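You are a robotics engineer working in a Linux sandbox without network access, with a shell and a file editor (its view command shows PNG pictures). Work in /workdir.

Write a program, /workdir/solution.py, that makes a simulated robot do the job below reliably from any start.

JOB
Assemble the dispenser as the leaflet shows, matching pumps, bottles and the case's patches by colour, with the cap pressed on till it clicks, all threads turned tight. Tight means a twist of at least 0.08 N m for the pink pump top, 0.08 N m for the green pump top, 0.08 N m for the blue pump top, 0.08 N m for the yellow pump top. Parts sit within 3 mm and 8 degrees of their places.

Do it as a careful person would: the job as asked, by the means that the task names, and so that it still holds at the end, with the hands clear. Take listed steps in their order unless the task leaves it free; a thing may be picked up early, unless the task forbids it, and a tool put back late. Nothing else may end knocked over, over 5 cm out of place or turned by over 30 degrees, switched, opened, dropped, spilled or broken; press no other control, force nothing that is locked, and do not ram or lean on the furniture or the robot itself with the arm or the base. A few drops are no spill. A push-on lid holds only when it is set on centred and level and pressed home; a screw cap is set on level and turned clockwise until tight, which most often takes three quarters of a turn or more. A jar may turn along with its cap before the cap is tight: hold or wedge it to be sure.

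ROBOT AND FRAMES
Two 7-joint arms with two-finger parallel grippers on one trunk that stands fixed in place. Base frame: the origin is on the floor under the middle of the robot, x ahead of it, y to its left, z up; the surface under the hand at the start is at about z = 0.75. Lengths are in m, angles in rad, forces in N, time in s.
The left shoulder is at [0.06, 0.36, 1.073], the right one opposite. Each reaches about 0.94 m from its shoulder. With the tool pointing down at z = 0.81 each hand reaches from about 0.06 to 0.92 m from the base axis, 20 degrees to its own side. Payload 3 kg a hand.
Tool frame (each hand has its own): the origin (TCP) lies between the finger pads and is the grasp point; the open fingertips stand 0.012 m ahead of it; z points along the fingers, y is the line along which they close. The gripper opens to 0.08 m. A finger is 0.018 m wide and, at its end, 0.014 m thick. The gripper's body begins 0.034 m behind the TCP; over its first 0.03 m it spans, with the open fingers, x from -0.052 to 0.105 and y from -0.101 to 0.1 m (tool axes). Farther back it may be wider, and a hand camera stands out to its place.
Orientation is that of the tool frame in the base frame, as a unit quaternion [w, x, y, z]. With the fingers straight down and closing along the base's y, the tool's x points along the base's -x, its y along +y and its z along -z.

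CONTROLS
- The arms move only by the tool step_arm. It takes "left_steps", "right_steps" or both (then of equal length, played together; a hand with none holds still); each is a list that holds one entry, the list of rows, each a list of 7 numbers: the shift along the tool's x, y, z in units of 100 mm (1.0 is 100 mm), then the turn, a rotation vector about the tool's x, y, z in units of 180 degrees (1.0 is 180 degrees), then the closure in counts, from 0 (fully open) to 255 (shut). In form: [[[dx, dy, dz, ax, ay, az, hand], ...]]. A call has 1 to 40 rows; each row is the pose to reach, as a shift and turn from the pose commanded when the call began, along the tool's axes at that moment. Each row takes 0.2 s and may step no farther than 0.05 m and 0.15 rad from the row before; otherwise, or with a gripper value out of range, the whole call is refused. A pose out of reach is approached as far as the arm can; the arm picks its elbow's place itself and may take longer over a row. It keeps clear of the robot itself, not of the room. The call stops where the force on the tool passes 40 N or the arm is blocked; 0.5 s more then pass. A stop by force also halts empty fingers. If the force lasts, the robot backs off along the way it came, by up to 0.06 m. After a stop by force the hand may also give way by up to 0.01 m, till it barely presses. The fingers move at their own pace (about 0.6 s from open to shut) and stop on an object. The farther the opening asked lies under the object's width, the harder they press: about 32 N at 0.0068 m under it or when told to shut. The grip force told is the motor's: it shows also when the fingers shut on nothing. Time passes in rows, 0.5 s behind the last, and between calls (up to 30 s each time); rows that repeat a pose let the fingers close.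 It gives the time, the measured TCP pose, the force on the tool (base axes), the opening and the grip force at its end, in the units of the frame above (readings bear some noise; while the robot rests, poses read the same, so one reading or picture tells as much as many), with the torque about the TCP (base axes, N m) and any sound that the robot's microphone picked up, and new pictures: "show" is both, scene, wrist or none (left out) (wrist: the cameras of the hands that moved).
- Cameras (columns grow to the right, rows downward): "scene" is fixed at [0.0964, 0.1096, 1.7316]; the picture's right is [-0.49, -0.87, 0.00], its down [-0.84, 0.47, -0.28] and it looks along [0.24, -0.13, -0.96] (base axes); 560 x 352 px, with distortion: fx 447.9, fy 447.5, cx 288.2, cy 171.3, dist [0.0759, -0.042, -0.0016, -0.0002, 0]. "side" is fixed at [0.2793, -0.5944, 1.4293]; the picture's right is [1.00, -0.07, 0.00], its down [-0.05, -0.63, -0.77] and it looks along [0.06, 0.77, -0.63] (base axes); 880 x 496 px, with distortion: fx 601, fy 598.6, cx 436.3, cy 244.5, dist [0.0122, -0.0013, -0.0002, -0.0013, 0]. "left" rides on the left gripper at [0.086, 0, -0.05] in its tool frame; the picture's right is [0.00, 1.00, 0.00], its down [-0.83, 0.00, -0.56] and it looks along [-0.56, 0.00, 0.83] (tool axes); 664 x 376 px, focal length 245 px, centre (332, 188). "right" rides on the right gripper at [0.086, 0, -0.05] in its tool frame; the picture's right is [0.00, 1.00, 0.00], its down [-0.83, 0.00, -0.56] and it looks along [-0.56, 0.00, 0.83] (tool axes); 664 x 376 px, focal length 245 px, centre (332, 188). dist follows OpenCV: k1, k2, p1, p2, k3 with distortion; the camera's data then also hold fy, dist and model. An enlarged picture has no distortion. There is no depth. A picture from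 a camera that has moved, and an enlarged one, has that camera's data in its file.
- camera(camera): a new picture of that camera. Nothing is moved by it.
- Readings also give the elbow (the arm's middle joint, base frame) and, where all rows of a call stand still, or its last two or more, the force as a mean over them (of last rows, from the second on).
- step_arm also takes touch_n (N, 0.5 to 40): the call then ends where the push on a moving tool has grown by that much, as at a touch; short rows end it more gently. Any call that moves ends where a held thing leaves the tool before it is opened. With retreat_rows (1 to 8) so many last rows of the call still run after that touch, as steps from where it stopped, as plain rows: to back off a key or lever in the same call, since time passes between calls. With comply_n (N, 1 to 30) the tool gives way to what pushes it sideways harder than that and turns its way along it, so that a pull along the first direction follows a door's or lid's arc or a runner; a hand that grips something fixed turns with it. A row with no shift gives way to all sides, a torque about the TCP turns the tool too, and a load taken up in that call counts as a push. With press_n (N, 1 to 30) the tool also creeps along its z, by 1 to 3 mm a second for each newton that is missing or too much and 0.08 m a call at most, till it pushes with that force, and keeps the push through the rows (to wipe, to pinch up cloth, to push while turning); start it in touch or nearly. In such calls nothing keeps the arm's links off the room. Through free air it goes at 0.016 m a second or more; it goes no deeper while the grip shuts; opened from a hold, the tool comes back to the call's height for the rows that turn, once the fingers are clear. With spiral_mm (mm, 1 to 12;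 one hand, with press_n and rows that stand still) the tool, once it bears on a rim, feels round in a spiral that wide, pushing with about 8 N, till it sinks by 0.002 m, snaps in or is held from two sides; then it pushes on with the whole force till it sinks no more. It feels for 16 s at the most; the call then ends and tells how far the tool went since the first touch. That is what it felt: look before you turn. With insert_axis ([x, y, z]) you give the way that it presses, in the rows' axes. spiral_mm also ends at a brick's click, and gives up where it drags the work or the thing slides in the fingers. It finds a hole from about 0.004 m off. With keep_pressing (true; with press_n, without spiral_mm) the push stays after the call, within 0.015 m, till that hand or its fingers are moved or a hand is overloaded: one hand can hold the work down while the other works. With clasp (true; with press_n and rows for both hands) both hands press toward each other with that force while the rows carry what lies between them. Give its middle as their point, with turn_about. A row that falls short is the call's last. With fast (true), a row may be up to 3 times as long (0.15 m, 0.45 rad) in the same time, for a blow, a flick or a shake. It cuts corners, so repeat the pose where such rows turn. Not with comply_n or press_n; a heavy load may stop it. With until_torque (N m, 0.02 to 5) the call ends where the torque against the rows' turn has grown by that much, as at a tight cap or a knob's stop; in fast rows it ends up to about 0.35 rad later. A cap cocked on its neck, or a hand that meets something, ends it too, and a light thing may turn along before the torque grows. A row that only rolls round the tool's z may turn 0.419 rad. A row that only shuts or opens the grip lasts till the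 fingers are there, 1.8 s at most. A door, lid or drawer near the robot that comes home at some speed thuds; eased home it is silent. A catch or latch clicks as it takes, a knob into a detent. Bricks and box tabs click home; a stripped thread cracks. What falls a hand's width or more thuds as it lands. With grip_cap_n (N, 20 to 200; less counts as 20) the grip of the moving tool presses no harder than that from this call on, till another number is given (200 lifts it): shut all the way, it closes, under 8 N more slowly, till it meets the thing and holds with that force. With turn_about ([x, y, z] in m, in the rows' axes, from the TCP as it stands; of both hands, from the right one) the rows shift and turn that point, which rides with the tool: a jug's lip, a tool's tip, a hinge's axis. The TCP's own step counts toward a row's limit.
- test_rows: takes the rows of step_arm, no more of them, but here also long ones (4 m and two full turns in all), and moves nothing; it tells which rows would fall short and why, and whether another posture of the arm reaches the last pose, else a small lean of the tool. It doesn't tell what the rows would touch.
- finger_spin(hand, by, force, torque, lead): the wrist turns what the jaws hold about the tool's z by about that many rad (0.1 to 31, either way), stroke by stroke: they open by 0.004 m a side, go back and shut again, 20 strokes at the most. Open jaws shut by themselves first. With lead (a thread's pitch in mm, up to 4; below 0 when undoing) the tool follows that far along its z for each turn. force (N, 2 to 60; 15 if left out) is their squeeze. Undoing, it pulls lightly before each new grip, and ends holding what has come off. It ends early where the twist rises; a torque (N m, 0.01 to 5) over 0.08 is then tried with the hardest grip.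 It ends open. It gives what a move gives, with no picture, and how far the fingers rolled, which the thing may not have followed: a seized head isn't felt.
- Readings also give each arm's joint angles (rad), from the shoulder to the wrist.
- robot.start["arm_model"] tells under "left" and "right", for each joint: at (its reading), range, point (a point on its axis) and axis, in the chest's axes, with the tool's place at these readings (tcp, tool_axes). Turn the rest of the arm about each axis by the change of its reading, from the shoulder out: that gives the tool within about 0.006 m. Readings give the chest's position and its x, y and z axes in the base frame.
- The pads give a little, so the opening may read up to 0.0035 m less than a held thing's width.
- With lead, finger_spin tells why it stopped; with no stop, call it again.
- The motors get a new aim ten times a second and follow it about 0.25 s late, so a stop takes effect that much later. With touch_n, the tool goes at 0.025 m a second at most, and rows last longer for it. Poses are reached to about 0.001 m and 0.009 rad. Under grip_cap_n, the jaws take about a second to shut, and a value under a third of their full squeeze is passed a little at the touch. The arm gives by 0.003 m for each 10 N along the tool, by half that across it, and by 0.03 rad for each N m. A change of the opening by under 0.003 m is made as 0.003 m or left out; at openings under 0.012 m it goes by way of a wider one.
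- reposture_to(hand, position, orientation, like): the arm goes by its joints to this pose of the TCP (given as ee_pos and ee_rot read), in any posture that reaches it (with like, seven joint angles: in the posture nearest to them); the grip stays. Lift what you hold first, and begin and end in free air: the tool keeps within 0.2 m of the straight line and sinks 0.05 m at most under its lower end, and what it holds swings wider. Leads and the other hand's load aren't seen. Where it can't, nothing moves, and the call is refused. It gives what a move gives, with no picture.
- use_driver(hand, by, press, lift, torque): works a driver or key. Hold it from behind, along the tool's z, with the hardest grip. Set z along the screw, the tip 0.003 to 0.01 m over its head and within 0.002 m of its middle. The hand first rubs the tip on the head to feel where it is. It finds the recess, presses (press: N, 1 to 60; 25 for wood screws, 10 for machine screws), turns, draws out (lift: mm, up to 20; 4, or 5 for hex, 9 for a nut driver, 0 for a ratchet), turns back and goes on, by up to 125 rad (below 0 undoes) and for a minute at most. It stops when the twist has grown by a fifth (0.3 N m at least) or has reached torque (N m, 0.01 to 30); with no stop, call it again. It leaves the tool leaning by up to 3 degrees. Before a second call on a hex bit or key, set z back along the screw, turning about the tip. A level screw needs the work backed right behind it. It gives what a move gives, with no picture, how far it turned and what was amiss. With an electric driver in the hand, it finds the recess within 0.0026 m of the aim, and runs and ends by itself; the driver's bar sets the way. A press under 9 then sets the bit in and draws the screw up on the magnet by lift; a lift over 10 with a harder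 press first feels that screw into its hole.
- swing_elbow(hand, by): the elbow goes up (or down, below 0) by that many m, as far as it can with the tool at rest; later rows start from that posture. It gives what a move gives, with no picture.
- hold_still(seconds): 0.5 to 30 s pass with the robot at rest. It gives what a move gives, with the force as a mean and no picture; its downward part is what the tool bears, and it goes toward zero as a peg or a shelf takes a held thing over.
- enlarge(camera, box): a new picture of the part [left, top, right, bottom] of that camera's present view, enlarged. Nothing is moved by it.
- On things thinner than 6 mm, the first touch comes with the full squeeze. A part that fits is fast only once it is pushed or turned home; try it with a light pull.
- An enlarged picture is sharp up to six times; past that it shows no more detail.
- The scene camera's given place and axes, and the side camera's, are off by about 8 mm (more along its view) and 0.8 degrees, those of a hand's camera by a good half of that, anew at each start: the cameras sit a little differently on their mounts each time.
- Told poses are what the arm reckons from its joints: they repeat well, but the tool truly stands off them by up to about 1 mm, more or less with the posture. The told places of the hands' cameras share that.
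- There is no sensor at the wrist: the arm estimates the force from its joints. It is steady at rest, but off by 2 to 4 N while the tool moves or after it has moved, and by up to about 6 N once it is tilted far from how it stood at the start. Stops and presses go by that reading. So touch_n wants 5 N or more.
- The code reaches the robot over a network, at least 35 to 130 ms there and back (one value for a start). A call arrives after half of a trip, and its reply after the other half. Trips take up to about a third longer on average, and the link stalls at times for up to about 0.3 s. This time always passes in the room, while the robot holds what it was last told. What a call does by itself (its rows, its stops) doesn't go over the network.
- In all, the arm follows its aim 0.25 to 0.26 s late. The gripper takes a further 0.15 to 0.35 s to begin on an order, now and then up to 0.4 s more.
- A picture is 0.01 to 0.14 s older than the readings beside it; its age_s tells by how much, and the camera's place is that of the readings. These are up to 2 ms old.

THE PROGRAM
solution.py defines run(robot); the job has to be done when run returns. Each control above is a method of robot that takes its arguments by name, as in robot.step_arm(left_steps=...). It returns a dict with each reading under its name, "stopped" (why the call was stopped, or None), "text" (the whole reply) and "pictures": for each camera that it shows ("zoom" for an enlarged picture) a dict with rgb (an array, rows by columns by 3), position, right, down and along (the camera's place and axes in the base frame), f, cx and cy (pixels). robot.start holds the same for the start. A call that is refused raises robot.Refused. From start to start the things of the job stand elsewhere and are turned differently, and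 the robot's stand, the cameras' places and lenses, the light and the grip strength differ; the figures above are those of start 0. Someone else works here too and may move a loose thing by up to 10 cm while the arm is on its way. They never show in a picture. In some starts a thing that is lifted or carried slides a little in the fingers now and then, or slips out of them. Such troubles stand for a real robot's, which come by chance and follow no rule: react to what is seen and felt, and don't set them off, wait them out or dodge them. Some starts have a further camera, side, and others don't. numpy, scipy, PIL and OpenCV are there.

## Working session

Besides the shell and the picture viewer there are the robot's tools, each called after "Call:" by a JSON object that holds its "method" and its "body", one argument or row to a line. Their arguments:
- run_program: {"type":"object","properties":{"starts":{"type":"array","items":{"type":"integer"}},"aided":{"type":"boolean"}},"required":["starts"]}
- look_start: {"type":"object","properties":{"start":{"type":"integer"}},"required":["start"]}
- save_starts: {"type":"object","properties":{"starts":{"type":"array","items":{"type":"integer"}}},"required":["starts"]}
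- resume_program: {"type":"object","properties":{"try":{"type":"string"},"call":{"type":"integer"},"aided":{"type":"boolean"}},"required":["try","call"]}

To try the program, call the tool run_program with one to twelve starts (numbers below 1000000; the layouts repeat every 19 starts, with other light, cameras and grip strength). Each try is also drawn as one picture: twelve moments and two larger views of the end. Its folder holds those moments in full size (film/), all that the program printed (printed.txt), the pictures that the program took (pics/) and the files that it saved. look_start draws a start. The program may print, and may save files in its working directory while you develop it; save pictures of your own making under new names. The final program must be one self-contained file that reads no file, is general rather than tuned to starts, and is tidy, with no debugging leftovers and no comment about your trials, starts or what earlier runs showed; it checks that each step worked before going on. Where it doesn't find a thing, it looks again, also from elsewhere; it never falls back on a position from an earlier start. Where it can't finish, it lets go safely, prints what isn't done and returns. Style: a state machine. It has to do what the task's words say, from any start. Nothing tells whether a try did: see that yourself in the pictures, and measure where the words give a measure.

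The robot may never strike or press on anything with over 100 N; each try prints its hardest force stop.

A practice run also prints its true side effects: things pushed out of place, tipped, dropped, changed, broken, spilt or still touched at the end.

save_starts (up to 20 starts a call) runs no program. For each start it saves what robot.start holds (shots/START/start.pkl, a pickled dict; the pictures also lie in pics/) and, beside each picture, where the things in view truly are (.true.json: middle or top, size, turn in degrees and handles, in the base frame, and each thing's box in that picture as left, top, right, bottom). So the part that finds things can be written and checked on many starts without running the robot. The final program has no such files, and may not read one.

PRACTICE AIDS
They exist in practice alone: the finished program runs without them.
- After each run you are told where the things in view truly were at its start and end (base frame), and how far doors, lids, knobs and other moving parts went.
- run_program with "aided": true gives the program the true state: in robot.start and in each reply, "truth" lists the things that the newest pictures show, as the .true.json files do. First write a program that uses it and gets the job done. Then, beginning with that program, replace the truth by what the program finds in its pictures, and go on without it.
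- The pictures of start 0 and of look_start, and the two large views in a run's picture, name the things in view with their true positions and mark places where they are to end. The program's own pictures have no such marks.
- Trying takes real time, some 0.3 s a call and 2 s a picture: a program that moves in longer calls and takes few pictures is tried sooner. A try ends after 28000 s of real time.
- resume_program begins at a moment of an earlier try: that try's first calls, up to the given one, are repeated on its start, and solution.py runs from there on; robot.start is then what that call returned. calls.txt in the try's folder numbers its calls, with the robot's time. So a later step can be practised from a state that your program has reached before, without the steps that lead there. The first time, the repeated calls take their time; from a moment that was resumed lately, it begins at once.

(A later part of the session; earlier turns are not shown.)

```bash
cd /workdir; cat dev/s1.py dev/s2.py
```

```text
"""Assemble the four-bottle pump dispenser.

For each colour, in the leaflet's order, the pump is screwed into its bottle while a
socket of the board holds the bottle, and the bottle is lowered into the case's cell
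behind the patches of that colour.  The cap is pressed on last.

The things are found with the hand cameras, by fitting their known shapes to the
pictures.  The job itself is the state machine `Job` at the end of the file.
"""
import copy
import functools
import itertools
from collections import Counter, namedtuple

import cv2
import numpy as np
from scipy.optimize import least_squares
from scipy.spatial import ConvexHull
from scipy.spatial.transform import Rotation

MM = 0.001
DEG = np.pi / 180
X, Y, Z = np.eye(3)
QUARTERS = np.arange(4) * 90 * DEG
TABLE = 0.75
COLOURS = ("yellow", "blue", "pink", "green")       # in the leaflet's order


# ---------------------------------------------------------------------------- geometry

def turn(vector):
    return Rotation.from_rotvec(vector).as_matrix()


def turn_vector(matrix):
    return Rotation.from_matrix(matrix).as_rotvec()


def unit(vector):
    return vector / np.maximum(np.linalg.norm(vector, axis=-1, keepdims=True), 1e-12)


def wrap(angle, period=2 * np.pi):
    return (angle + period / 2) % period - period / 2


def heading(vector):
    return np.arctan2(vector[1], vector[0])


def ramp(value, low, high):
    return np.clip((value - low) / (high - low), 0, 1)


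class Pose:
    """A place and an orientation."""

    def __init__(self, pos=(0, 0, 0), rot=None):
        self.pos = np.array(pos, float)
        self.rot = np.eye(3) if rot is None else rot

    def __matmul__(self, other):
        return Pose(self.apply(other.pos), self.rot @ other.rot)

    def inverse(self):
        return Pose(-self.pos @ self.rot, self.rot.T)

    def apply(self, points):
        return np.asarray(points) @ self.rot.T + self.pos

    def shifted(self, shift):
        return Pose(self.pos + shift, self.rot)

    def turned(self, vector, about):
        rot = turn(vector)
        return Pose(about + rot @ (self.pos - about), rot @ self.rot)

    @property
    def axis(self):
        return self.rot[:, 2]

    @property
    def tilt(self):
        return np.arccos(np.clip(self.rot[2, 2], -1, 1))

    @property
    def yaw(self):
        return np.arctan2(self.rot[1, 0] - self.rot[0, 1], self.rot[0, 0] + self.rot[1, 1])


def upright(pos, yaw=0.0):
    return Pose(pos, turn(Z * yaw))


def spun(pose, angle):
    """The pose turned about its own long axis."""
    return pose @ upright((0, 0, 0), angle)


def lying(direction):
    """The orientation of a thing that lies flat with its top toward that heading."""
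    return turn(Z * direction) @ turn(Y * 90 * DEG)


def levelled(pose):
    """The same lying pose, rolled about its long axis till its y is level."""
    across = unit(np.cross(Z, pose.axis))
    return Pose(pose.pos, np.c_[np.cross(across, pose.axis), across, pose.axis])


def pointing_down(yaw=0.0, pitch=0.0):
    """A tool orientation.  At yaw 0 the camera is on the -x side; pitch raises it."""
    return turn(Z * yaw) @ np.diag([-1.0, 1.0, -1.0]) @ turn(Y * pitch)


# ------------------------------------------------------------------------------ shapes
# Sizes are given in mm.  The z of each shape is its long axis, and its front faces -x.

def ring(radius, z):
    angles = np.arange(24) * 15 * DEG
    return np.c_[radius * np.cos(angles), radius * np.sin(angles), np.full(24, z)] * MM


def square(half, z, corner):
    """A square with rounded corners."""
    points = []
    for k, (i, j) in enumerate([(1, 1), (-1, 1), (-1, -1), (1, -1)]):
        for angle in (90 * k + np.array([0, 45, 90])) * DEG:
            points.append([i * (half - corner) + corner * np.cos(angle),
                           j * (half - corner) + corner * np.sin(angle), z])
    return np.array(points) * MM


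def block(xs, ys, zs):
    return np.array(list(itertools.product(xs, ys, zs))) * MM


def rectangle(xs, ys, zs):
    """Corners in their order round a rectangle; one of the three holds a single value."""
    return block(xs, ys, zs)[[0, 1, 3, 2]]


class Solid:
    """A convex piece of a thing.  Its outline is looked for in the given material."""

    def __init__(self, material, *point_sets):
        self.material = material
        self.points = np.vstack(point_sets)
        self.planes = np.unique(ConvexHull(self.points).equations.round(7), axis=0)

    def crossings(self, eye, points):
        """For each sight line and each face: at what share of its length it meets the face's plane, and how fast."""
        rate = (points - eye) @ self.planes[:, :3].T + 1e-12
        return -(self.planes[:, :3] @ eye + self.planes[:, 3]) / rate, rate

    def hides(self, eye, points, reach=1.0):
        """Which sight lines from the eye pass through this piece before `reach` of their length."""
        crossing, rate = self.crossings(eye, points)
        enters = np.where(rate < 0, crossing, 0).max(axis=1)
        leaves = np.where(rate > 0, crossing, reach).min(axis=1)
        return enters < np.minimum(leaves, reach)

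    def glares(self, eye, points, directions):
        """Which points of the outline border a face that is seen so flat that it mirrors its background."""
        inward = unit(np.cross(directions, points - eye))
        inward *= np.sign((inward * (self.points.mean(axis=0) - points)).sum(axis=1, keepdims=True))
        crossing, rate = self.crossings(eye, points + inward * 0.8 * MM)
        face = np.where(rate < 0, crossing, 0).argmax(axis=1)
        return -rate[np.arange(len(points)), face] < 0.17 * np.linalg.norm(points - eye, axis=1)


class Mark:
    """A closed line on a face.  Inside it there is more (sign 1) or less (-1) of the material."""

    def __init__(self, material, points, normal=Z, sign=1):
        self.material, self.points, self.normal, self.sign = material, points, normal, sign


class Shape:
    """Solids and marks to fit, and spots (material, weight, points, normal) to search by."""

    def __init__(self, solids, marks=(), spots=()):
        self.solids, self.marks, self.spots = list(solids), list(marks), list(spots)
        self.points = np.vstack([solid.points for solid in self.solids])
        self.middle = (self.points.min(axis=0) + self.points.max(axis=0)) / 2
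        self.radius = np.linalg.norm(self.points - self.middle, axis=1).max()


BOTTLE_HALF = 11.4 * MM
BOTTLE_HEIGHT = 89 * MM
PUMP_LOOSE = 82 * MM            # collar's lower edge over the bottle's foot, just set on
PUMP_TIGHT = 78 * MM            # the same, screwed home
PUMP_TUBE = 70 * MM             # from the collar's lower edge to the tube's end
COLLAR_RADIUS = 9.7 * MM
THREAD_PITCH = 2.5 * MM
THREAD_TURN = 541 * DEG         # from setting on to tight
CASE_RIM = 60 * MM
CASE_DIVIDER = 56 * MM
CASE_FLOOR = 2 * MM
CELL_OFFSET = 12.7 * MM
CELLS = {"yellow": (1, 1), "blue": (1, -1), "pink": (-1, 1), "green": (-1, -1)}
CAP_HEIGHT = 69 * MM
CAP_SEAT = 50 * MM              # cap's lower edge over the case's foot when it is home
BOARD_TOP = 12 * MM
SOCKET_TOP = 26 * MM
SOCKETS = [np.array([40, y, 12]) * MM for y in (-81, -27, 27, 81)]
RACK_TOP = 88 * MM


def bottle_body(colour, *shoulder):
    return Solid(colour, square(8.3, 0, 1.2), square(11.4, 2.8, 1.2), square(11.4, 73.6, 1.2),
                 square(10.5, 76.3, 1.2), ring(*shoulder))


def pump_solids(colour, z=0):
    return [Solid(colour, ring(9.1, z), ring(9.7, z + 0.6), ring(9.7, z + 13.6), ring(8.7, z + 14.6)),
            Solid(None, ring(3.5, z + 14), ring(3.5, z + 21)),
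            Solid(colour, ring(7.1, z + 20.7), ring(7.1, z + 32), ring(6, z + 33.1))]


def bottle_shape(colour):
    return Shape([bottle_body(colour, 7.5, 80.3), Solid(colour, ring(7.5, 78), ring(7.5, 89))],
                 [Mark("light", ring(5.4, 89), sign=-1)],
                 [(colour, 1, block([0], [0], range(8, 89, 13)), None),
                  (colour, 1, block((-7, 7), (-7, 7), (20, 45, 70)), None),
                  (colour, -0.4, block((-20, 20), (-20, 20), (20, 45, 70)), None),
                  (colour, -1, block([0], [0], (-14, 104)), None)])


def pump_shape(colour):
    tube = [Solid("plain", ring(4.3, 0), ring(4.3, -10), ring(1.6, -16)),
            Solid("plain", ring(1.6, -15), ring(1.6, -70))]
    return Shape(pump_solids(colour) + tube, [],
                 [(colour, 2, block([0], [0], (4, 10, 24, 30)), None),
                  (colour, 1, block((-5, 5), (-5, 5), [8]), None),
                  (colour, -0.5, block((-15, 15), (-15, 15), (8, 26)), None),
                  (colour, -1, block([0], [0], (-25, 48)), None)])


def dispenser_shape(colour, collar_height):
    """A bottle with its pump on."""
    return Shape([bottle_body(colour, 9, 78.2)] + pump_solids(colour, collar_height / MM), [],
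                 [(colour, 1, block([0], [0], (8, 22, 36, 50, 64, 76, 86, 105)), None),
                  (colour, 1, block((-7, 7), (-7, 7), (20, 45, 70)), None),
                  (colour, -0.4, block((-20, 20), (-20, 20), (20, 50, 90)), None),
                  (colour, -1, block([0], [0], (-14, 126)), None)])


def case_shape():
    marks = [Mark("light", square(26.6, 60, 5)), Mark("light", square(25, 60, 4), sign=-1),
             Mark("light", rectangle((-21, 21), (-0.9, 0.9), [56])),
             Mark("light", rectangle((-0.9, 0.9), (-21, 21), [56]))]
    spots = []
    for colour, (i, j) in CELLS.items():
        for normal, order in ((i * X, [0, 1, 2]), (j * Y, [1, 0, 2])):
            out, side = (i, j) if order[0] == 0 else (j, i)
            patch = rectangle([29.2 * out], (3.6 * side, 19.4 * side), (12.8, 44.4))
            marks.append(Mark(colour, patch[:, order], normal))
            inside = block([29.2 * out], (8 * side, 15 * side), (19, 29, 39))
            around = block([29.2 * out], [11.6 * side], (5, 53))
            spots += [(colour, 1, inside[:, order], normal), (colour, -1, around[:, order], normal)]
    return Shape([Solid(None, square(28.6, 0, 6), square(28.6, 50, 6)),
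                  Solid(None, square(26.1, 50, 5), square(26.1, 55.5, 5))], marks, spots)


def cap_shape():
    return Shape([Solid("plain", square(28.9, 0, 4.5), square(28.9, 69, 4.5))],
                 [Mark("plain", square(28.9, 69, 4.5))])


def board_shape():
    solids = [Solid("wood", block((-80, 80), (-110, 110), (0, 12)))]
    marks = []
    for socket in SOCKETS:
        middle = socket * [1, 1, 0]
        solids.append(Solid(None, square(15.3, 12, 4) + middle, square(15.3, 25.7, 4) + middle))
        marks += [Mark("plain", square(15.5, 26, 4) + middle),
                  Mark("light", square(12.6, 25.8, 2) + middle, sign=-1)]
    around = np.vstack([block((-92, 92), (-90, -30, 30, 90), [6]),
                        block((-60, 0, 60), (-122, 122), [6])])
    return Shape(solids, marks, [("wood", 1, block((-70, -25, 25, 70), range(-100, 101, 50), [12]), None),
                                 ("wood", -1, around, None)])


def rack_shape():
    around = np.vstack([block((-64, 64), (-90, -30, 30, 90), [5]), block((-30, 30), (-130, 130), [5]),
                        block([0], (-130, 130), [88])])
    return Shape([Solid("wood", block((-50, 50), (-115, 115), (0, 10))),
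                  Solid("wood", block((-20, 20), (-108, 108), (82, 88))),
                  Solid("wood", block((-20, 20), (-108, -102), (10, 82))),
                  Solid("wood", block((-20, 20), (102, 108), (10, 82)))], [],
                 [("wood", 1, block((-40, 40), range(-105, 106, 70), [10]), None),
                  ("wood", 1, block((-12, 12), (-100, -54, 0, 54, 100), [88]), None),
                  ("wood", -1, around, None)])


def finger_blocks(opening):
    """The fingers at that opening, in the tool frame."""
    pieces = [((-9, 9), (0, 14), (-9, 11)), ((-10, 10), (6, 20), (-18, -9)),
              ((-11, 11), (12, 27), (-36, -18))]
    return [block(xs, side * (np.array(ys) + opening / 2 / MM), zs)
            for side in (-1, 1) for xs, ys, zs in pieces]


def surface_points(corners, spacing):
    """Points all over the faces of a block."""
    low, high = corners.min(axis=0), corners.max(axis=0)
    counts = np.ceil((high - low) / spacing).astype(int) + 1
    points = np.array(list(itertools.product(*map(np.linspace, low, high, counts))))
    return points[((points == low) | (points == high)).any(axis=1)]


@functools.lru_cache(maxsize=None)
def finger_points(opening):
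    return np.vstack([surface_points(corners, 4 * MM) for corners in finger_blocks(opening)])


HAND_POINTS = np.vstack([surface_points(block(xs, ys, zs), spacing * MM) for xs, ys, zs, spacing in [
    ((-24, 24), (-101, 101), (-60, -35), 10), ((-32, 32), (-104, 104), (-110, -60), 20),
    ((-52, -20), (-30, 30), (-85, -45), 12), ((66, 105), (-20, 20), (-75, -34), 10),
    ((20, 90), (-20, 20), (-110, -60), 20), ((-55, 55), (-55, 55), (-270, -110), 30)]])


class Thing:
    """A thing on the table.  Its pose is None while it is not known."""

    def __init__(self, name, shape, least_quality=0.5, colour=None):
        self.name, self.shape, self.least_quality, self.colour = name, shape, least_quality, colour
        self.host, self.place, self.handled = None, None, False

    @property
    def held(self):
        return self.host is not None and not isinstance(self.host, Thing)

    def put(self, place, host=None):
        """Note its place: in the base frame, or in a host (a thing or a hand) that it goes along with."""
        self.host, self.place = host, place

    @property
    def pose(self):
        if self.host is None:
            return self.place
        return None if self.host.pose is None else self.host.pose @ self.place

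    @property
    def middle(self):
        return self.pose.apply(self.shape.middle)

    @property
    def points(self):
        return self.pose.apply(self.shape.points)

    @property
    def pieces(self):
        return [self.pose.apply(solid.points) for solid in self.shape.solids]

    @property
    def stands(self):
        return self.pose.tilt < 25 * DEG


# ------------------------------------------------------------------------------ vision

CAMERA = Pose([0.0862, 0, -0.0507], Rotation.from_matrix(np.array(
    [[0, 1, 0], [-0.8267, 0, -0.5626], [-0.5626, 0, 0.8267]]).T).as_matrix())
PICTURE_SIZE = np.array([664, 376])
FOCAL = 245.2


class Lens:
    """What is learnt about a hand camera: how it sits on its mount, and its colour cast."""

    def __init__(self):
        self.error = Pose()
        self.cast = None
        self.calibrated = False


class View:
    """One picture of a hand camera."""

    def __init__(self, picture, lens, opening):
        self.rgb, self.focal, self.lens = picture["rgb"], picture["f"], lens
        self.centre = np.array([picture["cx"], picture["cy"]]) - 0.5
        self.size = np.array(self.rgb.shape[1::-1])
        axes = np.c_[picture["right"], picture["down"], picture["along"]]
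        self.told = Pose(picture["position"], Rotation.from_matrix(axes).as_matrix())
< truncated lines 388-467 >
...enable_precise_upscale=True)
    features = []
    for view in views:
        keys, codes = sift.detectAndCompute(cv2.cvtColor(view.rgb, cv2.COLOR_RGB2GRAY), None)
        features.append(([(np.array(key.pt) - view.centre) / view.focal for key in keys], codes))
    rows = []
    for i, j in itertools.combinations(range(len(views)), 2):
        (first, first_codes), (second, second_codes) = features[i], features[j]
        if np.linalg.norm(views[i].told.pos - views[j].told.pos) < 0.02 or min(len(first), len(second)) < 2:
            continue
        for best, other in cv2.BFMatcher().knnMatch(first_codes, second_codes, k=2):
            if best.distance < 0.75 * other.distance:
                rows.append((i, j, *first[best.queryIdx], 1, *second[best.trainIdx], 1))
    return np.array(rows).reshape(-1, 8)


def calibrate(lens, views):
    """Find how the camera sits on its mount, so that matched features' rays meet.

    Returns the points where they meet."""
    rows = matched_features(views)
    first, second = rows[:, :2].T.astype(int)
    told_pos, told_rot = np.array([v.told.pos for v in views]), np.array([v.told.rot for v in views])
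    focals = np.array([view.focal for view in views])

    def rays(error):
        pos, rot = told_pos + told_rot @ error[:3], told_rot @ turn(error[3:])
        return (pos, rot, np.einsum("nij,nj->ni", rot[first], rows[:, 2:5]),
                np.einsum("nij,nj->ni", rot[second], rows[:, 5:8]))

    def misses(error):
        pos, rot, a, b = rays(error)
        base = pos[second] - pos[first]
        across_a, across_b = np.cross(base, a), np.cross(base, b)
        in_b = np.einsum("nij,ni->nj", rot[second], across_a)[:, :2] / focals[second, None]
        in_a = np.einsum("nij,ni->nj", rot[first], across_b)[:, :2] / focals[first, None]
        return (across_a * b).sum(axis=1) / np.sqrt((in_a ** 2).sum(axis=1) + (in_b ** 2).sum(axis=1))

    if len(rows) < 100:
        return np.zeros((0, 3))
    error = np.zeros(6)
    for scale in (4, 1, 0.3):
        error = least_squares(misses, error, loss="cauchy", f_scale=scale, x_scale=MM).x
    good = np.abs(misses(error)) < 1
    if good.sum() >= 100:
        lens.error, lens.calibrated = Pose(error[:3], turn(error[3:])), True
    pos, _, a, b = rays(error)
    across = np.cross(a, b)
    depth = (np.cross(pos[second] - pos[first], b) * across).sum(axis=1) / (across ** 2).sum(axis=1)
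    good &= (depth > 0.05) & (np.linalg.norm(across, axis=1) > 0.15)
    return (pos[first] + a * depth[:, None])[good]


def spot_scores(shape, places, rotations, views, maps):
    """How well the shape's spots match the pictures' colours at each of these poses, up to 1."""
    gained, possible = np.zeros((2, len(places)))
    for view, view_maps in zip(views, maps):
        for material, weight, points, normal in shape.spots:
            world = places[:, None] + points @ rotations.swapaxes(1, 2)
            pixels = view.project(world)
            seen = view.read(view.map("open"), pixels)
            if normal is not None:
                facing = (unit(view.camera.pos - world[:, 0]) * (rotations @ normal)).sum(axis=1)
                seen = seen * np.clip(facing, 0, 0.5)[:, None] * 2
            gained += weight * (view.read(view_maps[material], pixels) * seen).sum(axis=1)
            possible += max(weight, 0) * seen.sum(axis=1)
    return gained / np.maximum(possible, 0.4 * possible.max() + 1e-9)


def distinct(scores, middles, axes, distance, count):
    """The numbers of the best scores, leaving out those that are much the same as a better one."""
    best = []
    for index in np.argsort(-scores)[:3000]:
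        near = np.linalg.norm(middles[best] - middles[index], axis=1) < distance
        if not (near & (axes[best] @ axes[index] > 0.5)).any():
            best.append(index)
        if len(best) == count:
            break
    return best


def search(shape, rests, views, allowed, explained=(), count=3):
    """The likeliest poses of a shape anywhere in the views, with their scores.

    rests: the ways in which it may rest, as (height, orientation).  The pixels of the
    things already explained don't count."""
    rng = np.random.default_rng(0)
    solids = [piece for thing in explained for piece in thing.pieces]
    materials = sorted({spot[0] for spot in shape.spots})
    maps = [{m: view.without(view.map(m), solids) for m in materials} for view in views]
    heights, turns = np.array([rest[0] for rest in rests]), np.array([rest[1] for rest in rests])
    anchors = [(spot[0], spot[2].mean(axis=0)) for spot in shape.spots if spot[1] > 0]
    places, kinds = [np.zeros((0, 3))], [np.zeros(0, int)]
    for (view, view_maps), (material, anchor) in itertools.product(zip(views, maps), anchors):
        pixels = np.argwhere(view_maps[material] > 0.6)[:, ::-1]
        if len(pixels):
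            draws = min(20 * len(pixels), 16000 // (len(views) * len(anchors)))
            rays, kind = view.rays(rng.choice(pixels, draws)), rng.integers(len(rests), size=draws)
            offsets = turns[kind] @ anchor
            depth = (heights[kind] + offsets[:, 2] - view.camera.pos[2]) / np.minimum(rays[:, 2], -0.05)
            places.append(view.camera.pos + rays * depth[:, None] - offsets)
            kinds.append(kind)
    places, kinds = np.vstack(places), np.concatenate(kinds)
    places[:, 2], rotations = heights[kinds], turns[kinds]
    for spread in (1, 0.5, 0.25, None):
        middles = places + rotations @ shape.middle
        keep = allowed(middles)
        places, rotations, middles = places[keep], rotations[keep], middles[keep]
        if not len(places):
            return []
        scores = spot_scores(shape, places, rotations, views, maps)
        best = distinct(scores, middles, rotations[:, :, 2], 0.4 * shape.radius, 12 if spread else count)
        if spread is None:
            return [(scores[i], Pose(places[i], rotations[i])) for i in best]
        noise = rng.normal(size=(len(best), 80, 3)) * spread
        noise[:, 0] = 0
        noise, best = noise.reshape(-1, 3), np.repeat(best, 80)
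        rotations = turn(noise[:, 2:] * Z * 8 * DEG) @ rotations[best]
        places = middles[best] + noise * [1, 1, 0] * 0.1 * shape.radius - rotations @ shape.middle


def outline_scores(shape, places, rotations, views, explained):
    """How well a box's edges match edges in the pictures at each of these poses."""
    half, height = shape.points[:, 0].max(), shape.points[:, 2].max()
    one_side = [([half, along * half, z], Y) for along, z in
                ((-0.6, height), (0, height), (0.6, height), (-0.4, 0), (0.4, 0))]
    one_side += [([0.96 * half, 0.96 * half, share * height], Z) for share in (0.3, 0.7)]
    points, tangents = np.vstack([np.array(one_side) @ turn(Z * k * 90 * DEG) for k in range(4)]).swapaxes(0, 1)
    solids = [piece for thing in explained for piece in thing.pieces]
    gained, possible = np.zeros((2, len(places)))
    for view in views:
        plain = cv2.GaussianBlur(view.map("plain"), (0, 0), 0.8)
        right, down = (cv2.Sobel(plain, -1, *order) / 2 for order in ((1, 0), (0, 1)))
        slopes = [np.linalg.norm(right * np.sin(a) - down * np.cos(a), axis=2) for a in np.arange(8) * np.pi / 8]
        slack = np.ones([2 * int(3 * MM * view.focal / (view.told.pos[2] - TABLE)) + 1] * 2)
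        edges = [ramp(cv2.GaussianBlur(slopes[k] - 1.5 * slopes[k - 4], (0, 0), 1.2), 0, 0.05) for k in range(8)]
        edges = np.array([cv2.dilate(view.without(edge, solids), slack) for edge in edges])
        for chunk in np.array_split(np.arange(len(places)), len(places) // 4000 + 1):
            world = places[chunk, None] + points @ rotations[chunk].swapaxes(1, 2)
            pixels = view.project(world)
            along = view.project(world + tangents * MM @ rotations[chunk].swapaxes(1, 2)) - pixels
            kind = np.rint(np.arctan2(along[..., 1], along[..., 0]) * 8 / np.pi).astype(int) % 8
            column, row = np.moveaxis(np.clip(pixels + 0.5, 0, view.size - 1).astype(int), 2, 0)
            seen = view.read(view.map("open"), pixels)
            gained[chunk] += (edges[kind, row, column] * seen).sum(axis=1)
            possible[chunk] += seen.sum(axis=1)
    return gained / np.maximum(possible, 0.5 * possible.max() + 1e-9)


def along_loop(points, eye, spacing):
    """Points along a closed line, evenly spaced as the eye sees it, and its direction at each."""
    sides = np.roll(points, -1, axis=0) - points
    lengths = np.linalg.norm(np.cross(sides, unit(points + sides / 2 - eye)), axis=1)
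    ends = np.cumsum(lengths)
    walked = np.arange(spacing / 2, ends[-1], spacing)
    side = np.searchsorted(ends, walked)
    shares = 1 - (ends[side] - walked) / lengths[side]
    return points[side] + sides[side] * shares[:, None], unit(sides[side])


def visible_edges(shape, pose, view, others):
    """For each material: points on the shape's edges that show in the view, and the
    directions in the picture in which the material ends there."""
    eye = pose.inverse().apply(view.camera.pos)
    loops = []
    for solid in shape.solids:
        if solid.material:
            pixels = view.project(pose.apply(solid.points)).astype(np.float32)
            loops.append((solid, solid.points[cv2.convexHull(pixels, returnPoints=False)[:, 0]], 1))
    loops += [(mark, mark.points, mark.sign) for mark in shape.marks
              if unit(eye - mark.points[0]) @ mark.normal > 0.2]
    spacing = np.clip(shape.radius / 35, 1.5 * MM, 4 * MM)
    edges = {}
    for owner, loop, sign in loops:
        points, directions = along_loop(loop, eye, spacing)
        keep = np.ones(len(points), bool)
        if isinstance(owner, Solid) and owner.material in COLOURS:
            keep &= ~owner.glares(eye, points, directions)
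        for solid in shape.solids:
            if solid is not owner:
                merges = isinstance(owner, Solid) and solid.material == owner.material
                keep &= ~solid.hides(eye, points, 9 if merges else 0.995)
        area = cv2.contourArea(view.project(pose.apply(loop)).astype(np.float32), True)
        edges.setdefault(owner.material, []).append(
            np.c_[points, directions * sign * np.sign(area)][keep])
    for material, rows in edges.items():
        rows = np.vstack(rows)
        points = pose.apply(rows[:, :3])
        pixels = view.project(points)
        keep = (view.read(view.map("open"), pixels) > 0) & ((pixels > 4) & (pixels < view.size - 5)).all(axis=1)
        for thing in others:
            local = thing.pose.inverse()
            for solid in thing.shape.solids:
                keep &= ~solid.hides(local.apply(view.camera.pos), local.apply(points), 0.99)
        if keep.any():
            tangents = unit(view.project(points + rows[:, 3:] @ pose.rot.T * 0.1 * MM) - pixels)[keep]
            yield material, points[keep], pixels[keep], np.c_[tangents[:, 1], -tangents[:, 0]]


PROFILE = np.arange(-23, 24)


def edge_peaks(view, material, pixels, normals, steps):
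    """Along each normal: how strong an edge there is at each step, and exactly where."""
    line = pixels[:, None] + normals[:, None] * (steps[:, None] * PROFILE)[..., None]
    lines = [(line + aside * normals[:, None, ::-1] * [1, -1]).astype(np.float32)
             for aside in (-2.4, -0.8, 0.8, 2.4)]

    def fall(name, gap):
        values = np.mean([cv2.remap(view.map(name), line, None, cv2.INTER_LINEAR,
                                    borderMode=cv2.BORDER_REPLICATE) for line in lines], axis=0)
        return values[:, :-2 * gap] - values[:, 2 * gap:]

    contrast = fall("light", 2) if material == "light" else np.linalg.norm(fall("plain", 2), axis=2)
    before, here, after = contrast[:, :-2], contrast[:, 1:-1], contrast[:, 2:]
    if material == "plain":
        strength = ramp(here, 0.02, 0.12)
    elif material == "light":
        strength = ramp(here, 0.03, 0.25)
    else:
        strength = ramp(fall(material, 3), 0.05, 0.4)
    offset = np.clip((before - after) / (2 * (before - 2 * here + after) - 1e-9), -0.5, 0.5)
    return strength * ((here >= before) & (here > after)), PROFILE[3:-3] + offset


def fit(shape, guess, views, spread, others=(), pivot=None, axes=None):
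    """Move a shape from the guessed pose till its edges lie on those in the views.

    spread: how far the guess may be off, in mm and degrees, along and about the axes
    through the pivot.  Returns the pose and the share of its edges that were found."""
    rng = np.random.default_rng(0)
    spread = np.array(spread, float) * ([MM] * 3 + [DEG] * 3)
    pivot = guess.pos if pivot is None else pivot
    axes = np.eye(3) if axes is None else axes

    def posed(change):
        shift, rotation = (change * spread).reshape(2, 3) @ axes.T
        return guess.turned(rotation, pivot).shifted(shift)

    reach = max(spread[:3].max(), spread[3:].max() * shape.radius, 2 * MM)
    change, quality = np.zeros(6), 0.0
    for stage, blur in enumerate(np.geomspace(reach / 2.5, 0.5 * MM, 4)):
        pose, pieces = posed(change), []
        nudges = [posed(change + 1e-3 * one) @ pose.inverse() for one in np.eye(6)]
        for view in views:
            for material, points, pixels, normals in visible_edges(shape, pose, view, others):
                scale = view.focal / ((points - view.camera.pos) @ view.camera.axis)
                steps = np.maximum(0.7, blur * scale / 2)
                slopes = np.stack([((view.project(nudge.apply(points)) - pixels) * normals).sum(axis=1)
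                                   for nudge in nudges], axis=1) * 1e3 / steps[:, None]
                trust = steps ** 2 / (0.6 ** 2 + (0.25 * MM * scale) ** 2) / 10
                pieces.append((slopes, trust, *edge_peaks(view, material, pixels, normals, steps)))
        if sum(len(piece[1]) for piece in pieces) < 15:
            return guess, 0.0
        slopes, trust, strength, where = (np.concatenate(column) for column in zip(*pieces))
        step = np.zeros(6)
        if stage < 2:
            table = (strength[:, None] * np.exp(-(PROFILE[:, None] - where[:, None]) ** 2 / 8)).max(axis=2)
            trials = np.vstack([np.zeros(6), rng.normal(size=(1500, 6)) * (1.2, 0.45)[stage]])
            some = rng.permutation(len(slopes))[:500]
            lands = np.clip(np.rint(trials @ slopes[some].T), PROFILE[0], PROFILE[-1]).astype(int)
            scores = table[some, lands - PROFILE[0]].mean(axis=1) - 0.004 * ((change + trials) ** 2).sum(axis=1)
            step = trials[scores.argmax()]
        for _ in range(6):
            pull = strength * np.exp(-(where - (slopes @ step)[:, None]) ** 2 / 8)
            target = (pull * where).sum(axis=1) / (pull.sum(axis=1) + 1e-9)
            weighted = slopes.T * (pull.max(axis=1) * trust)
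            step = np.linalg.solve(weighted @ slopes + np.eye(6), weighted @ target - change)
        change, quality = change + step, pull.max(axis=1).mean()
    return posed(change), quality
```

```bash
cd /workdir; sed -n 25,112p dev/s2.py
```

```text
        self.centre = np.array([picture["cx"], picture["cy"]]) - 0.5
        self.size = np.array(self.rgb.shape[1::-1])
        axes = np.c_[picture["right"], picture["down"], picture["along"]]
        self.told = Pose(picture["position"], Rotation.from_matrix(axes).as_matrix())
        self.tool = self.told @ CAMERA.inverse()
        self.blockers = [self.tool.apply(corners) for corners in finger_blocks(opening)]
        self.maps = {}
        logs = np.log(cv2.GaussianBlur(self.rgb.astype(np.float32), (0, 0), 0.7) + 4)
        light = logs.mean(axis=2)
        if lens.cast is None:
            tint = logs - light[..., None]
            greys = (light > np.percentile(light, 55)) & (np.abs(tint).max(axis=2) < 0.2)
            lens.cast = np.median(tint[greys], axis=0) if greys.any() else np.zeros(3, np.float32)
        red, green, blue = np.moveaxis(logs - lens.cast, 2, 0)
        self.maps["plain"] = np.dstack([light, (red - green) * 0.707, (red + green - 2 * blue) * 0.408])

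    @property
    def camera(self):
        return self.told @ self.lens.error

    def project(self, points):
        camera = self.camera
        local = (points - camera.pos) @ camera.rot
        return local[..., :2] / np.maximum(local[..., 2:], MM) * self.focal + self.centre

    def rays(self, pixels):
        flat = (pixels - self.centre) / self.focal
        return np.concatenate([flat, np.ones_like(flat[..., :1])], axis=-1) @ self.camera.rot.T

    def map(self, material):
        """How much each pixel looks like the material, from 0 to 1."""
        if material not in self.maps:
            self.maps[material] = self.make_map(material).astype(np.float32)
        return self.maps[material]

    def make_map(self, material):
        light, reddish, yellowish = np.moveaxis(self.maps["plain"], 2, 0)
        hue, strength = np.arctan2(yellowish, reddish), np.hypot(reddish, yellowish)

        def near(degrees, width):
            return ramp(np.abs(wrap(hue - degrees * DEG)) / DEG, width + 12, width)

        if material == "light":
            return light
        if material == "open":
            return self.without(np.ones_like(light), self.blockers)
        if material == "yellow":
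            return ramp(yellowish - 2.6 * reddish, 0.08, 0.36) * near(85, 18)
        if material == "wood":
            bright = ramp(light - np.percentile(light, 70), -1.3, -0.9)
            return ramp(strength, 0.1, 0.32) * near(66, 10) * bright * (1 - self.map("yellow"))
        if material == "pink":
            return ramp(strength, 0.06, 0.24) * near(3, 22) * ramp(strength, 0.95, 0.7)
        if material == "green":
            return ramp(strength, 0.07, 0.24) * near(160, 25)
        return ramp(strength, 0.06, 0.26) * near(243, 25)

    def blocked(self, point_sets):
        """The same view, less what lies within the outlines of these convex point sets."""
        view = copy.copy(self)
        view.maps = dict(self.maps, open=self.without(self.map("open"), point_sets))
        return view

    def without(self, image, point_sets):
        """The image with the outlines of these convex point sets blanked, and a little more."""
        image = image.copy()
        for points in point_sets:
            hull = cv2.convexHull(self.project(points).round().astype(np.int32))
            margin = 1.5 * MM * self.focal / np.linalg.norm(points[0] - self.told.pos)
            cv2.fillConvexPoly(image, hull, 0)
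            cv2.polylines(image, [hull], True, 0, int(2 * margin) + 1)
        return image

    def read(self, image, pixels):
        """The image's values at these pixels; 0 outside of the picture."""
        column = np.clip(pixels[..., 0] + 0.5, -1, self.size[0]).astype(int)
        row = np.clip(pixels[..., 1] + 0.5, -1, self.size[1]).astype(int)
        inside = (pixels.min(axis=-1) >= 0) & (column < self.size[0]) & (row < self.size[1])
        return image[row * inside, column * inside] * inside


def matched_features(views):
    """Rows of two view numbers and one feature's ray in each of those cameras' axes."""
    sift = cv2.SIFT_create(1500, contrastThreshold=0.02, enable_precise_upscale=True)
    features = []
    for view in views:
        keys, codes = sift.detectAndCompute(cv2.cvtColor(view.rgb, cv2.COLOR_RGB2GRAY), None)
        features.append(([(np.array(key.pt) - view.centre) / view.focal for key in keys], codes))
```

```bash
cd /workdir; cat dev/s3.py
```

```text
# --------------------------------------------------------------------------- the table

class Leaflet:
    """The leaning leaflet, as an obstacle.  Its pose is that of the middle of its lower edge."""

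    HALF_WIDTH, LEAN, HEIGHT, DEPTH = 0.21, 0.153, 0.265, 0.195

    def __init__(self, pose, margin):
        self.pose, self.margin = pose, margin

    @classmethod
    def among(cls, points, views):
        """Find the leaning plane on which most of these points lie, then its edges in the views."""
        points = points[(points[:, 2] > TABLE + 0.02) & (points[:, 2] < TABLE + 0.3)]
        best = (0, None, None)
        for yaw in np.arange(-30, 30, 0.5) * DEG:
            foot = points[:, :2] @ [np.cos(yaw), np.sin(yaw)] - (points[:, 2] - TABLE) * cls.LEAN / cls.HEIGHT
            on_plane = np.abs(foot - foot[::5, None]) < 2 * MM
            if on_plane.size and on_plane.sum(axis=1).max() > best[0]:
                chosen = on_plane[on_plane.sum(axis=1).argmax()]
                best = (chosen.sum(), upright(Z * TABLE, yaw) @ Pose(X * np.median(foot[chosen])), chosen)
        count, pose, chosen = best
        if count < 30:
            return None
        along = np.sort(pose.inverse().apply(points[chosen])[:, 1])
        within = np.searchsorted(along, along + 2 * cls.HALF_WIDTH)
        first = (within - np.arange(len(along))).argmax()
        pose = pose @ Pose(Y * (along[first] + along[within[first] - 1]) / 2)
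        face = np.array([(share * cls.LEAN, side * cls.HALF_WIDTH, share * cls.HEIGHT)
                         for share, side in ((0, -1), (0, 1), (1, 1), (1, -1))])
        sheet = Shape([Solid(None, face + X * MM, face + X * 2 * MM)],
                      [Mark("plain", face, unit(np.array([-cls.HEIGHT, 0, cls.LEAN])))])
        guesses = [pose @ Pose(Y * aside) for aside in np.arange(-40, 41, 10) * MM]
        found, quality = max((fit(sheet, guess, views, (2, 5, 0, 0, 0, 0.3), axes=pose.rot) for guess in guesses),
                             key=lambda result: result[1])
        return cls(found, 0.01) if quality > 0.45 else cls(pose, 0.03)

    def height(self, points):
        """Its height over the table above these points."""
        back, along = np.moveaxis(self.pose.inverse().apply(points)[..., :2], -1, 0)
        covered = (np.abs(along) < self.HALF_WIDTH + self.margin) & (back > 0) & (back < self.DEPTH)
        return covered * (np.minimum(back / self.LEAN, 1) * self.HEIGHT + 2 * MM)


class Table:
    """What is known about the things on the table, and the ways to find them in pictures."""

    def __init__(self):
        self.leaflet = None
        self.bare = None
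        self.board = Thing("board", board_shape(), 0.4)
        self.rack = Thing("rack", rack_shape(), 0.45)
        self.case = Thing("case", case_shape(), 0.42)
        self.cap = Thing("cap", cap_shape(), 0.57)
        self.bottles = {colour: Thing(colour + " bottle", bottle_shape(colour), colour=colour) for colour in COLOURS}
        self.pumps = {colour: Thing(colour + " pump", pump_shape(colour), colour=colour) for colour in COLOURS}
        self.tight = set()

    def all_things(self):
        return [self.board, self.rack, self.case, *self.bottles.values(), *self.pumps.values(), self.cap]

    def things(self, *but):
        """The things on the table whose poses are known."""
        return [thing for thing in self.all_things()
                if thing.pose is not None and not thing.held and thing not in but]

    def opaque(self, *but):
        return self.things(self.cap, *but)

    def is_pump(self, thing):
        return thing in self.pumps.values()

    def is_dispenser(self, thing):
        """Is it a bottle with its pump screwed tight?"""
        return thing.colour in self.tight

    def home(self, thing):
        """What the thing goes into, and its place there."""
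        if thing is self.cap:
            return self.case, Z * CAP_SEAT
        if self.is_pump(thing):
            return self.bottles[thing.colour], Z * PUMP_LOOSE
        return self.case, np.array([*np.multiply(CELLS[thing.colour], CELL_OFFSET), CASE_FLOOR])

    def at_home(self, thing):
        host, place = self.home(thing)
        known = self.things()
        return (thing in known and host in known and thing.stands
                and np.linalg.norm(host.pose.apply(place) - thing.pose.pos) < 7 * MM)

    def note_arrivals(self):
        """A pump on its bottle is one thing with it from now on, and a dispenser goes along with the case."""
        for colour, bottle in self.bottles.items():
            pump = self.pumps.get(colour)
            if pump is not None and self.at_home(pump):
                nozzle = pump.pose.yaw - THREAD_TURN - bottle.pose.yaw      # where it will point once it is tight
                bottle.put(spun(bottle.pose, nozzle - wrap(nozzle, 90 * DEG)))
                bottle.shape = dispenser_shape(colour, PUMP_LOOSE)
                del self.pumps[colour]
            elif self.is_dispenser(bottle) and self.at_home(bottle):
                bottle.put(Pose(self.home(bottle)[1]), self.case)

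    def in_socket(self, thing):
        if thing not in self.things() or not thing.stands:
            return False
        gaps = self.board.pose.apply(SOCKETS) - thing.pose.pos
        return np.linalg.norm(gaps[:, :2], axis=1).min() < 12 * MM and abs(gaps[0, 2]) < 6 * MM

    def remoteness(self, points):
        """How far these points are from the middle of the work."""
        return np.linalg.norm(points - self.board.pose.pos - [0, -0.08, 0], axis=-1)

    def allowed(self, middles):
        """Where a thing of the job may be: near the board and not inside of the leaflet."""
        if self.board.pose is None:
            return np.linalg.norm(middles - [0.5, 0, TABLE], axis=1) < 0.65
        near = self.remoteness(middles) < 0.5
        return near if self.leaflet is None else near & (self.leaflet.height(middles) < 0.04)

    def rested(self, thing, pose):
        """The pose as it must be if the thing stands or lies flat on a known top; otherwise None."""
        if pose.tilt < 7 * DEG:
            rot = turn(Z * pose.yaw)
        elif abs(pose.tilt - 90 * DEG) < 5 * DEG and not self.is_pump(thing):
            rot = lying(heading(pose.axis))
        else:
            return None
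        level = Pose(pose.apply(thing.shape.middle) - rot @ thing.shape.middle, rot)
        foot = level.pos[2] if pose.tilt < 7 * DEG else level.apply(thing.shape.points)[:, 2].min()
        rise = min(TABLE + np.array([0, BOARD_TOP, RACK_TOP]) - foot, key=abs)
        return level.shifted(Z * rise) if abs(rise) < 4.5 * MM else None

    def measure(self, thing, guess, views, shift=3, others=()):
        """Fit a thing near a guess that may be off by that many mm.

        Returns its pose and the share of its edges that were found."""
        def fitted(start, *spread):
            return fit(thing.shape, start, views, spread, self.opaque(thing) + list(others),
                       start.apply(thing.shape.middle))

        yaw = 0 if self.is_pump(thing) else shift * MM / np.abs(thing.shape.points[:, :2]).max() / DEG
        tries = []
        if guess.tilt > 25 * DEG:
            yaw = 2 * shift
            pose, quality = fitted(guess, shift, shift, 2, 4, 4, yaw)
            tries.append((levelled(pose), quality))
        elif thing not in (self.board, self.rack, self.case):
            tries.append(fitted(guess, shift, shift, 1.5, 3, 3, yaw))
        rested = self.rested(thing, tries[0][0] if tries else guess)
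        if rested is not None:
            pose, quality = fitted(rested, shift, shift, 0, 0, 0, yaw)
            tries.append((pose, quality + 0.08))
        return max(tries, key=lambda result: result[1], default=(guess, 0.0))

    def confirm(self, thing, views, shift=3, others=()):
        """Is the thing still about where it was?  If so, note its pose as it is now seen."""
        pose, quality = self.measure(thing, thing.pose, views, shift, others)
        if quality >= thing.least_quality:
            thing.put(pose)
        return quality >= thing.least_quality

    def find(self, thing, views):
        """Search the views for a thing, and note its pose, or None."""
        thing.put(None)
        best, shift = 0, 8 if thing in (self.board, self.rack) else 4
        for score, guess in self.candidates(thing, views):
            pose, quality = self.measure(thing, guess, views, shift)
            if thing is not self.board:
                quality -= max(0, self.remoteness(pose.pos) - 0.4) + 0.05 * (pose.tilt > 25 * DEG)
            if score > 0.4 and quality >= thing.least_quality and score + quality > best:
                best = score + quality
                thing.put(pose)

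    def update(self, views):
        """Bring all that lies free on the table up to date."""
        free = [thing for thing in self.all_things() if thing.host is None]
        lost = [thing for thing in free if thing.pose is None or not self.confirm(thing, views)]
        for thing in lost:
            thing.put(None)
        for thing in lost:
            if thing is self.board or self.board.pose is not None:
                self.find(thing, views)
        if self.board.pose is not None:
            self.note_arrivals()
            self.bare = BareTable(self, views)

    def candidates(self, thing, views):
        """Likely poses of a thing, with their scores."""
        ways = np.arange(0, 360, 15) * DEG
        floors = (TABLE, TABLE + BOARD_TOP)

        def found(rests, count=3):
            explained = [] if thing is self.board else self.opaque(self.board, self.rack)
            return search(thing.shape, rests, views, self.allowed, explained + [self.board] * (thing is self.rack), count)

        if thing in (self.board, self.rack):
            return found([(TABLE, turn(Z * yaw)) for yaw in np.arange(-80, 81, 10) * DEG])
        if thing is self.case:
            return found([(z, turn(Z * way)) for way in ways for z in (TABLE, *floors)])
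        host, place = self.home(thing)
        at_home = [(0.5, host.pose @ Pose(place))] if thing.handled and host.pose is not None else []
        if thing is self.cap:
            return at_home + self.cap_candidates(views)
        if self.is_pump(thing):
            rot = (self.rack.pose or Pose()).rot
            standing = [(score, Pose(pose.pos, rot)) for score, pose in found([(TABLE + RACK_TOP, rot)], 2)]
        else:
            standing = found([(z, np.eye(3)) for z in floors], 2)
            standing += [(score, spun(pose, yaw * DEG)) for score, pose in standing[:1] for yaw in (30, 60)]
        return at_home + standing + found([(z + thing.shape.points[:, 0].max(), lying(way))
                                           for way in ways for z in floors])

    def cap_candidates(self, views):
        """The cap has no colour of its own, so its outline is tried all over the table."""
        board = self.board
        local = block(range(-220, 160, 5), range(-400, 300, 5), [0])
        local = local[self.allowed(board.pose.apply(local) + X * 0.05)]
        for thing in self.opaque(board):
            own = (thing.pose.inverse() @ board.pose).apply(local)
            nearest = np.clip(own, thing.shape.points.min(axis=0), thing.shape.points.max(axis=0))
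            local = local[np.linalg.norm(own - nearest, axis=1) > 0.02]
        half = board.shape.points.max(axis=0)
        outward = (local - np.clip(local, -half, half)) @ board.pose.rot.T
        gap = np.linalg.norm(outward, axis=1, keepdims=True)
        slope = (gap < 0.04) * BOARD_TOP / (gap + 0.035)        # it leans where it overhangs the board
        places = np.tile(board.pose.apply(local) + Z * slope * 0.035, (9, 1))
        rotations = np.vstack([turn(np.cross(Z, unit(outward)) * slope) @ turn(Z * yaw)
                               for yaw in np.arange(0, 90, 10) * DEG])
        wide = [view for view in views if view.focal < 1.5 * FOCAL]
        scores = outline_scores(self.cap.shape, places, rotations, wide, self.opaque(board))
        return [(scores[i], Pose(places[i], rotations[i]))
                for i in distinct(scores, places, rotations[:, :, 2], 0.015, 10)]


class BareTable:
    """A map, in 1 mm cells, of where the pictures show nothing but the table's top."""

    SIZE, COARSE = np.array([800, 1200]), 4

    def __init__(self, table, views):
        self.corner = table.board.pose.pos[:2] - [0.35, 0.7]
        cells = np.indices(self.SIZE // self.COARSE).transpose(1, 2, 0) * self.COARSE + self.COARSE / 2
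        self.points = np.dstack([self.corner + cells * MM, np.full(cells.shape[:2], TABLE)])
        solids = [piece for thing in table.things() for piece in thing.pieces]
        votes = seen = 0
        for view in views:
            plain = cv2.GaussianBlur(view.map("plain"), (0, 0), 1.0)
            light = plain[..., 0]
            rough = np.hypot(cv2.Sobel(light, -1, 1, 0), cv2.Sobel(light, -1, 0, 1)) / 8
            even = (cv2.dilate(rough, np.ones((3, 3))) < 0.025) & (np.hypot(plain[..., 1], plain[..., 2]) < 0.12)
            even &= light > np.percentile(light, 80) - 0.9
            pixels = view.project(self.points)
            in_sight = view.read(view.without(view.map("open"), solids), pixels)
            votes, seen = votes + in_sight * view.read(even, pixels), seen + in_sight
        bare = (votes > 0.6 * seen).astype(np.uint8)
        self.mask = np.kron(bare, np.ones((self.COARSE, self.COARSE), np.uint8))

    def cells(self, points):
        return np.clip(((points[..., :2] - self.corner) / MM).astype(int), 0, self.SIZE - 1)


class Relief:
    """The height of everything on the table, for keeping the hand and its load clear."""

    MARGINS = np.array([1.5, 3, 6, 12]) * MM
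    UNKNOWN = 0.03                  # the height taken for whatever else lies on the table

    def __init__(self, table, without=None):
        self.bare, self.remoteness = table.bare, table.remoteness
        heights = np.where(self.bare.mask, 0, self.UNKNOWN).astype(np.float32)
        if without is not None and not without.held:
            hull = self.outline(without.points)
            cv2.fillConvexPoly(heights, hull, 0)
            cv2.polylines(heights, [hull], True, 0, 70)
        pieces = [piece for thing in table.things(without) for piece in thing.pieces]
        for points in sorted(pieces, key=lambda points: points[:, 2].max()):
            cv2.fillConvexPoly(heights, self.outline(points), float(points[:, 2].max() - TABLE))
        if table.leaflet is not None:
            sheet = np.kron(table.leaflet.height(self.bare.points), np.ones((self.bare.COARSE,) * 2))
            heights = np.maximum(heights, sheet.astype(np.float32))
        self.heights, self.grown, grown_by = heights, [], 0
        for margin in self.MARGINS:
            more = int(margin / MM) - grown_by
            heights = cv2.dilate(heights, cv2.getStructuringElement(cv2.MORPH_ELLIPSE, (2 * more + 1,) * 2))
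            self.grown.append(heights + TABLE + margin)
            grown_by += more

    def outline(self, points):
        return cv2.convexHull(self.bare.cells(points)[:, ::-1].astype(np.int32))

    def lift(self, points, level=-1):
        """How far these points must rise to be clear by that level's margin."""
        row, column = self.bare.cells(points).T
        return (self.grown[level][row, column] - points[:, 2]).max()

    def blocked(self, points):
        """The share of these points that lie inside of something."""
        row, column = self.bare.cells(points).T
        return np.mean(self.heights[row, column] + TABLE > points[:, 2])

    def level(self, points):
        """How many of the margins these points keep."""
        return sum(self.lift(points, level) <= 0 for level in range(len(self.MARGINS)))

    def free_spots(self, radius, near, count):
        """Places on the bare table with that much room round them, the nearest first."""
        room = cv2.distanceTransform((self.heights == 0).astype(np.uint8), cv2.DIST_L2, 5)[::30, ::30]
        spots = np.argwhere(room * MM > radius) * 30 * MM + self.bare.corner
        spots = np.c_[spots, np.full(len(spots), TABLE)]
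        spots = spots[self.remoteness(spots) < 0.42]
        return spots[np.argsort(np.linalg.norm(spots - near, axis=1))[:count]]
```

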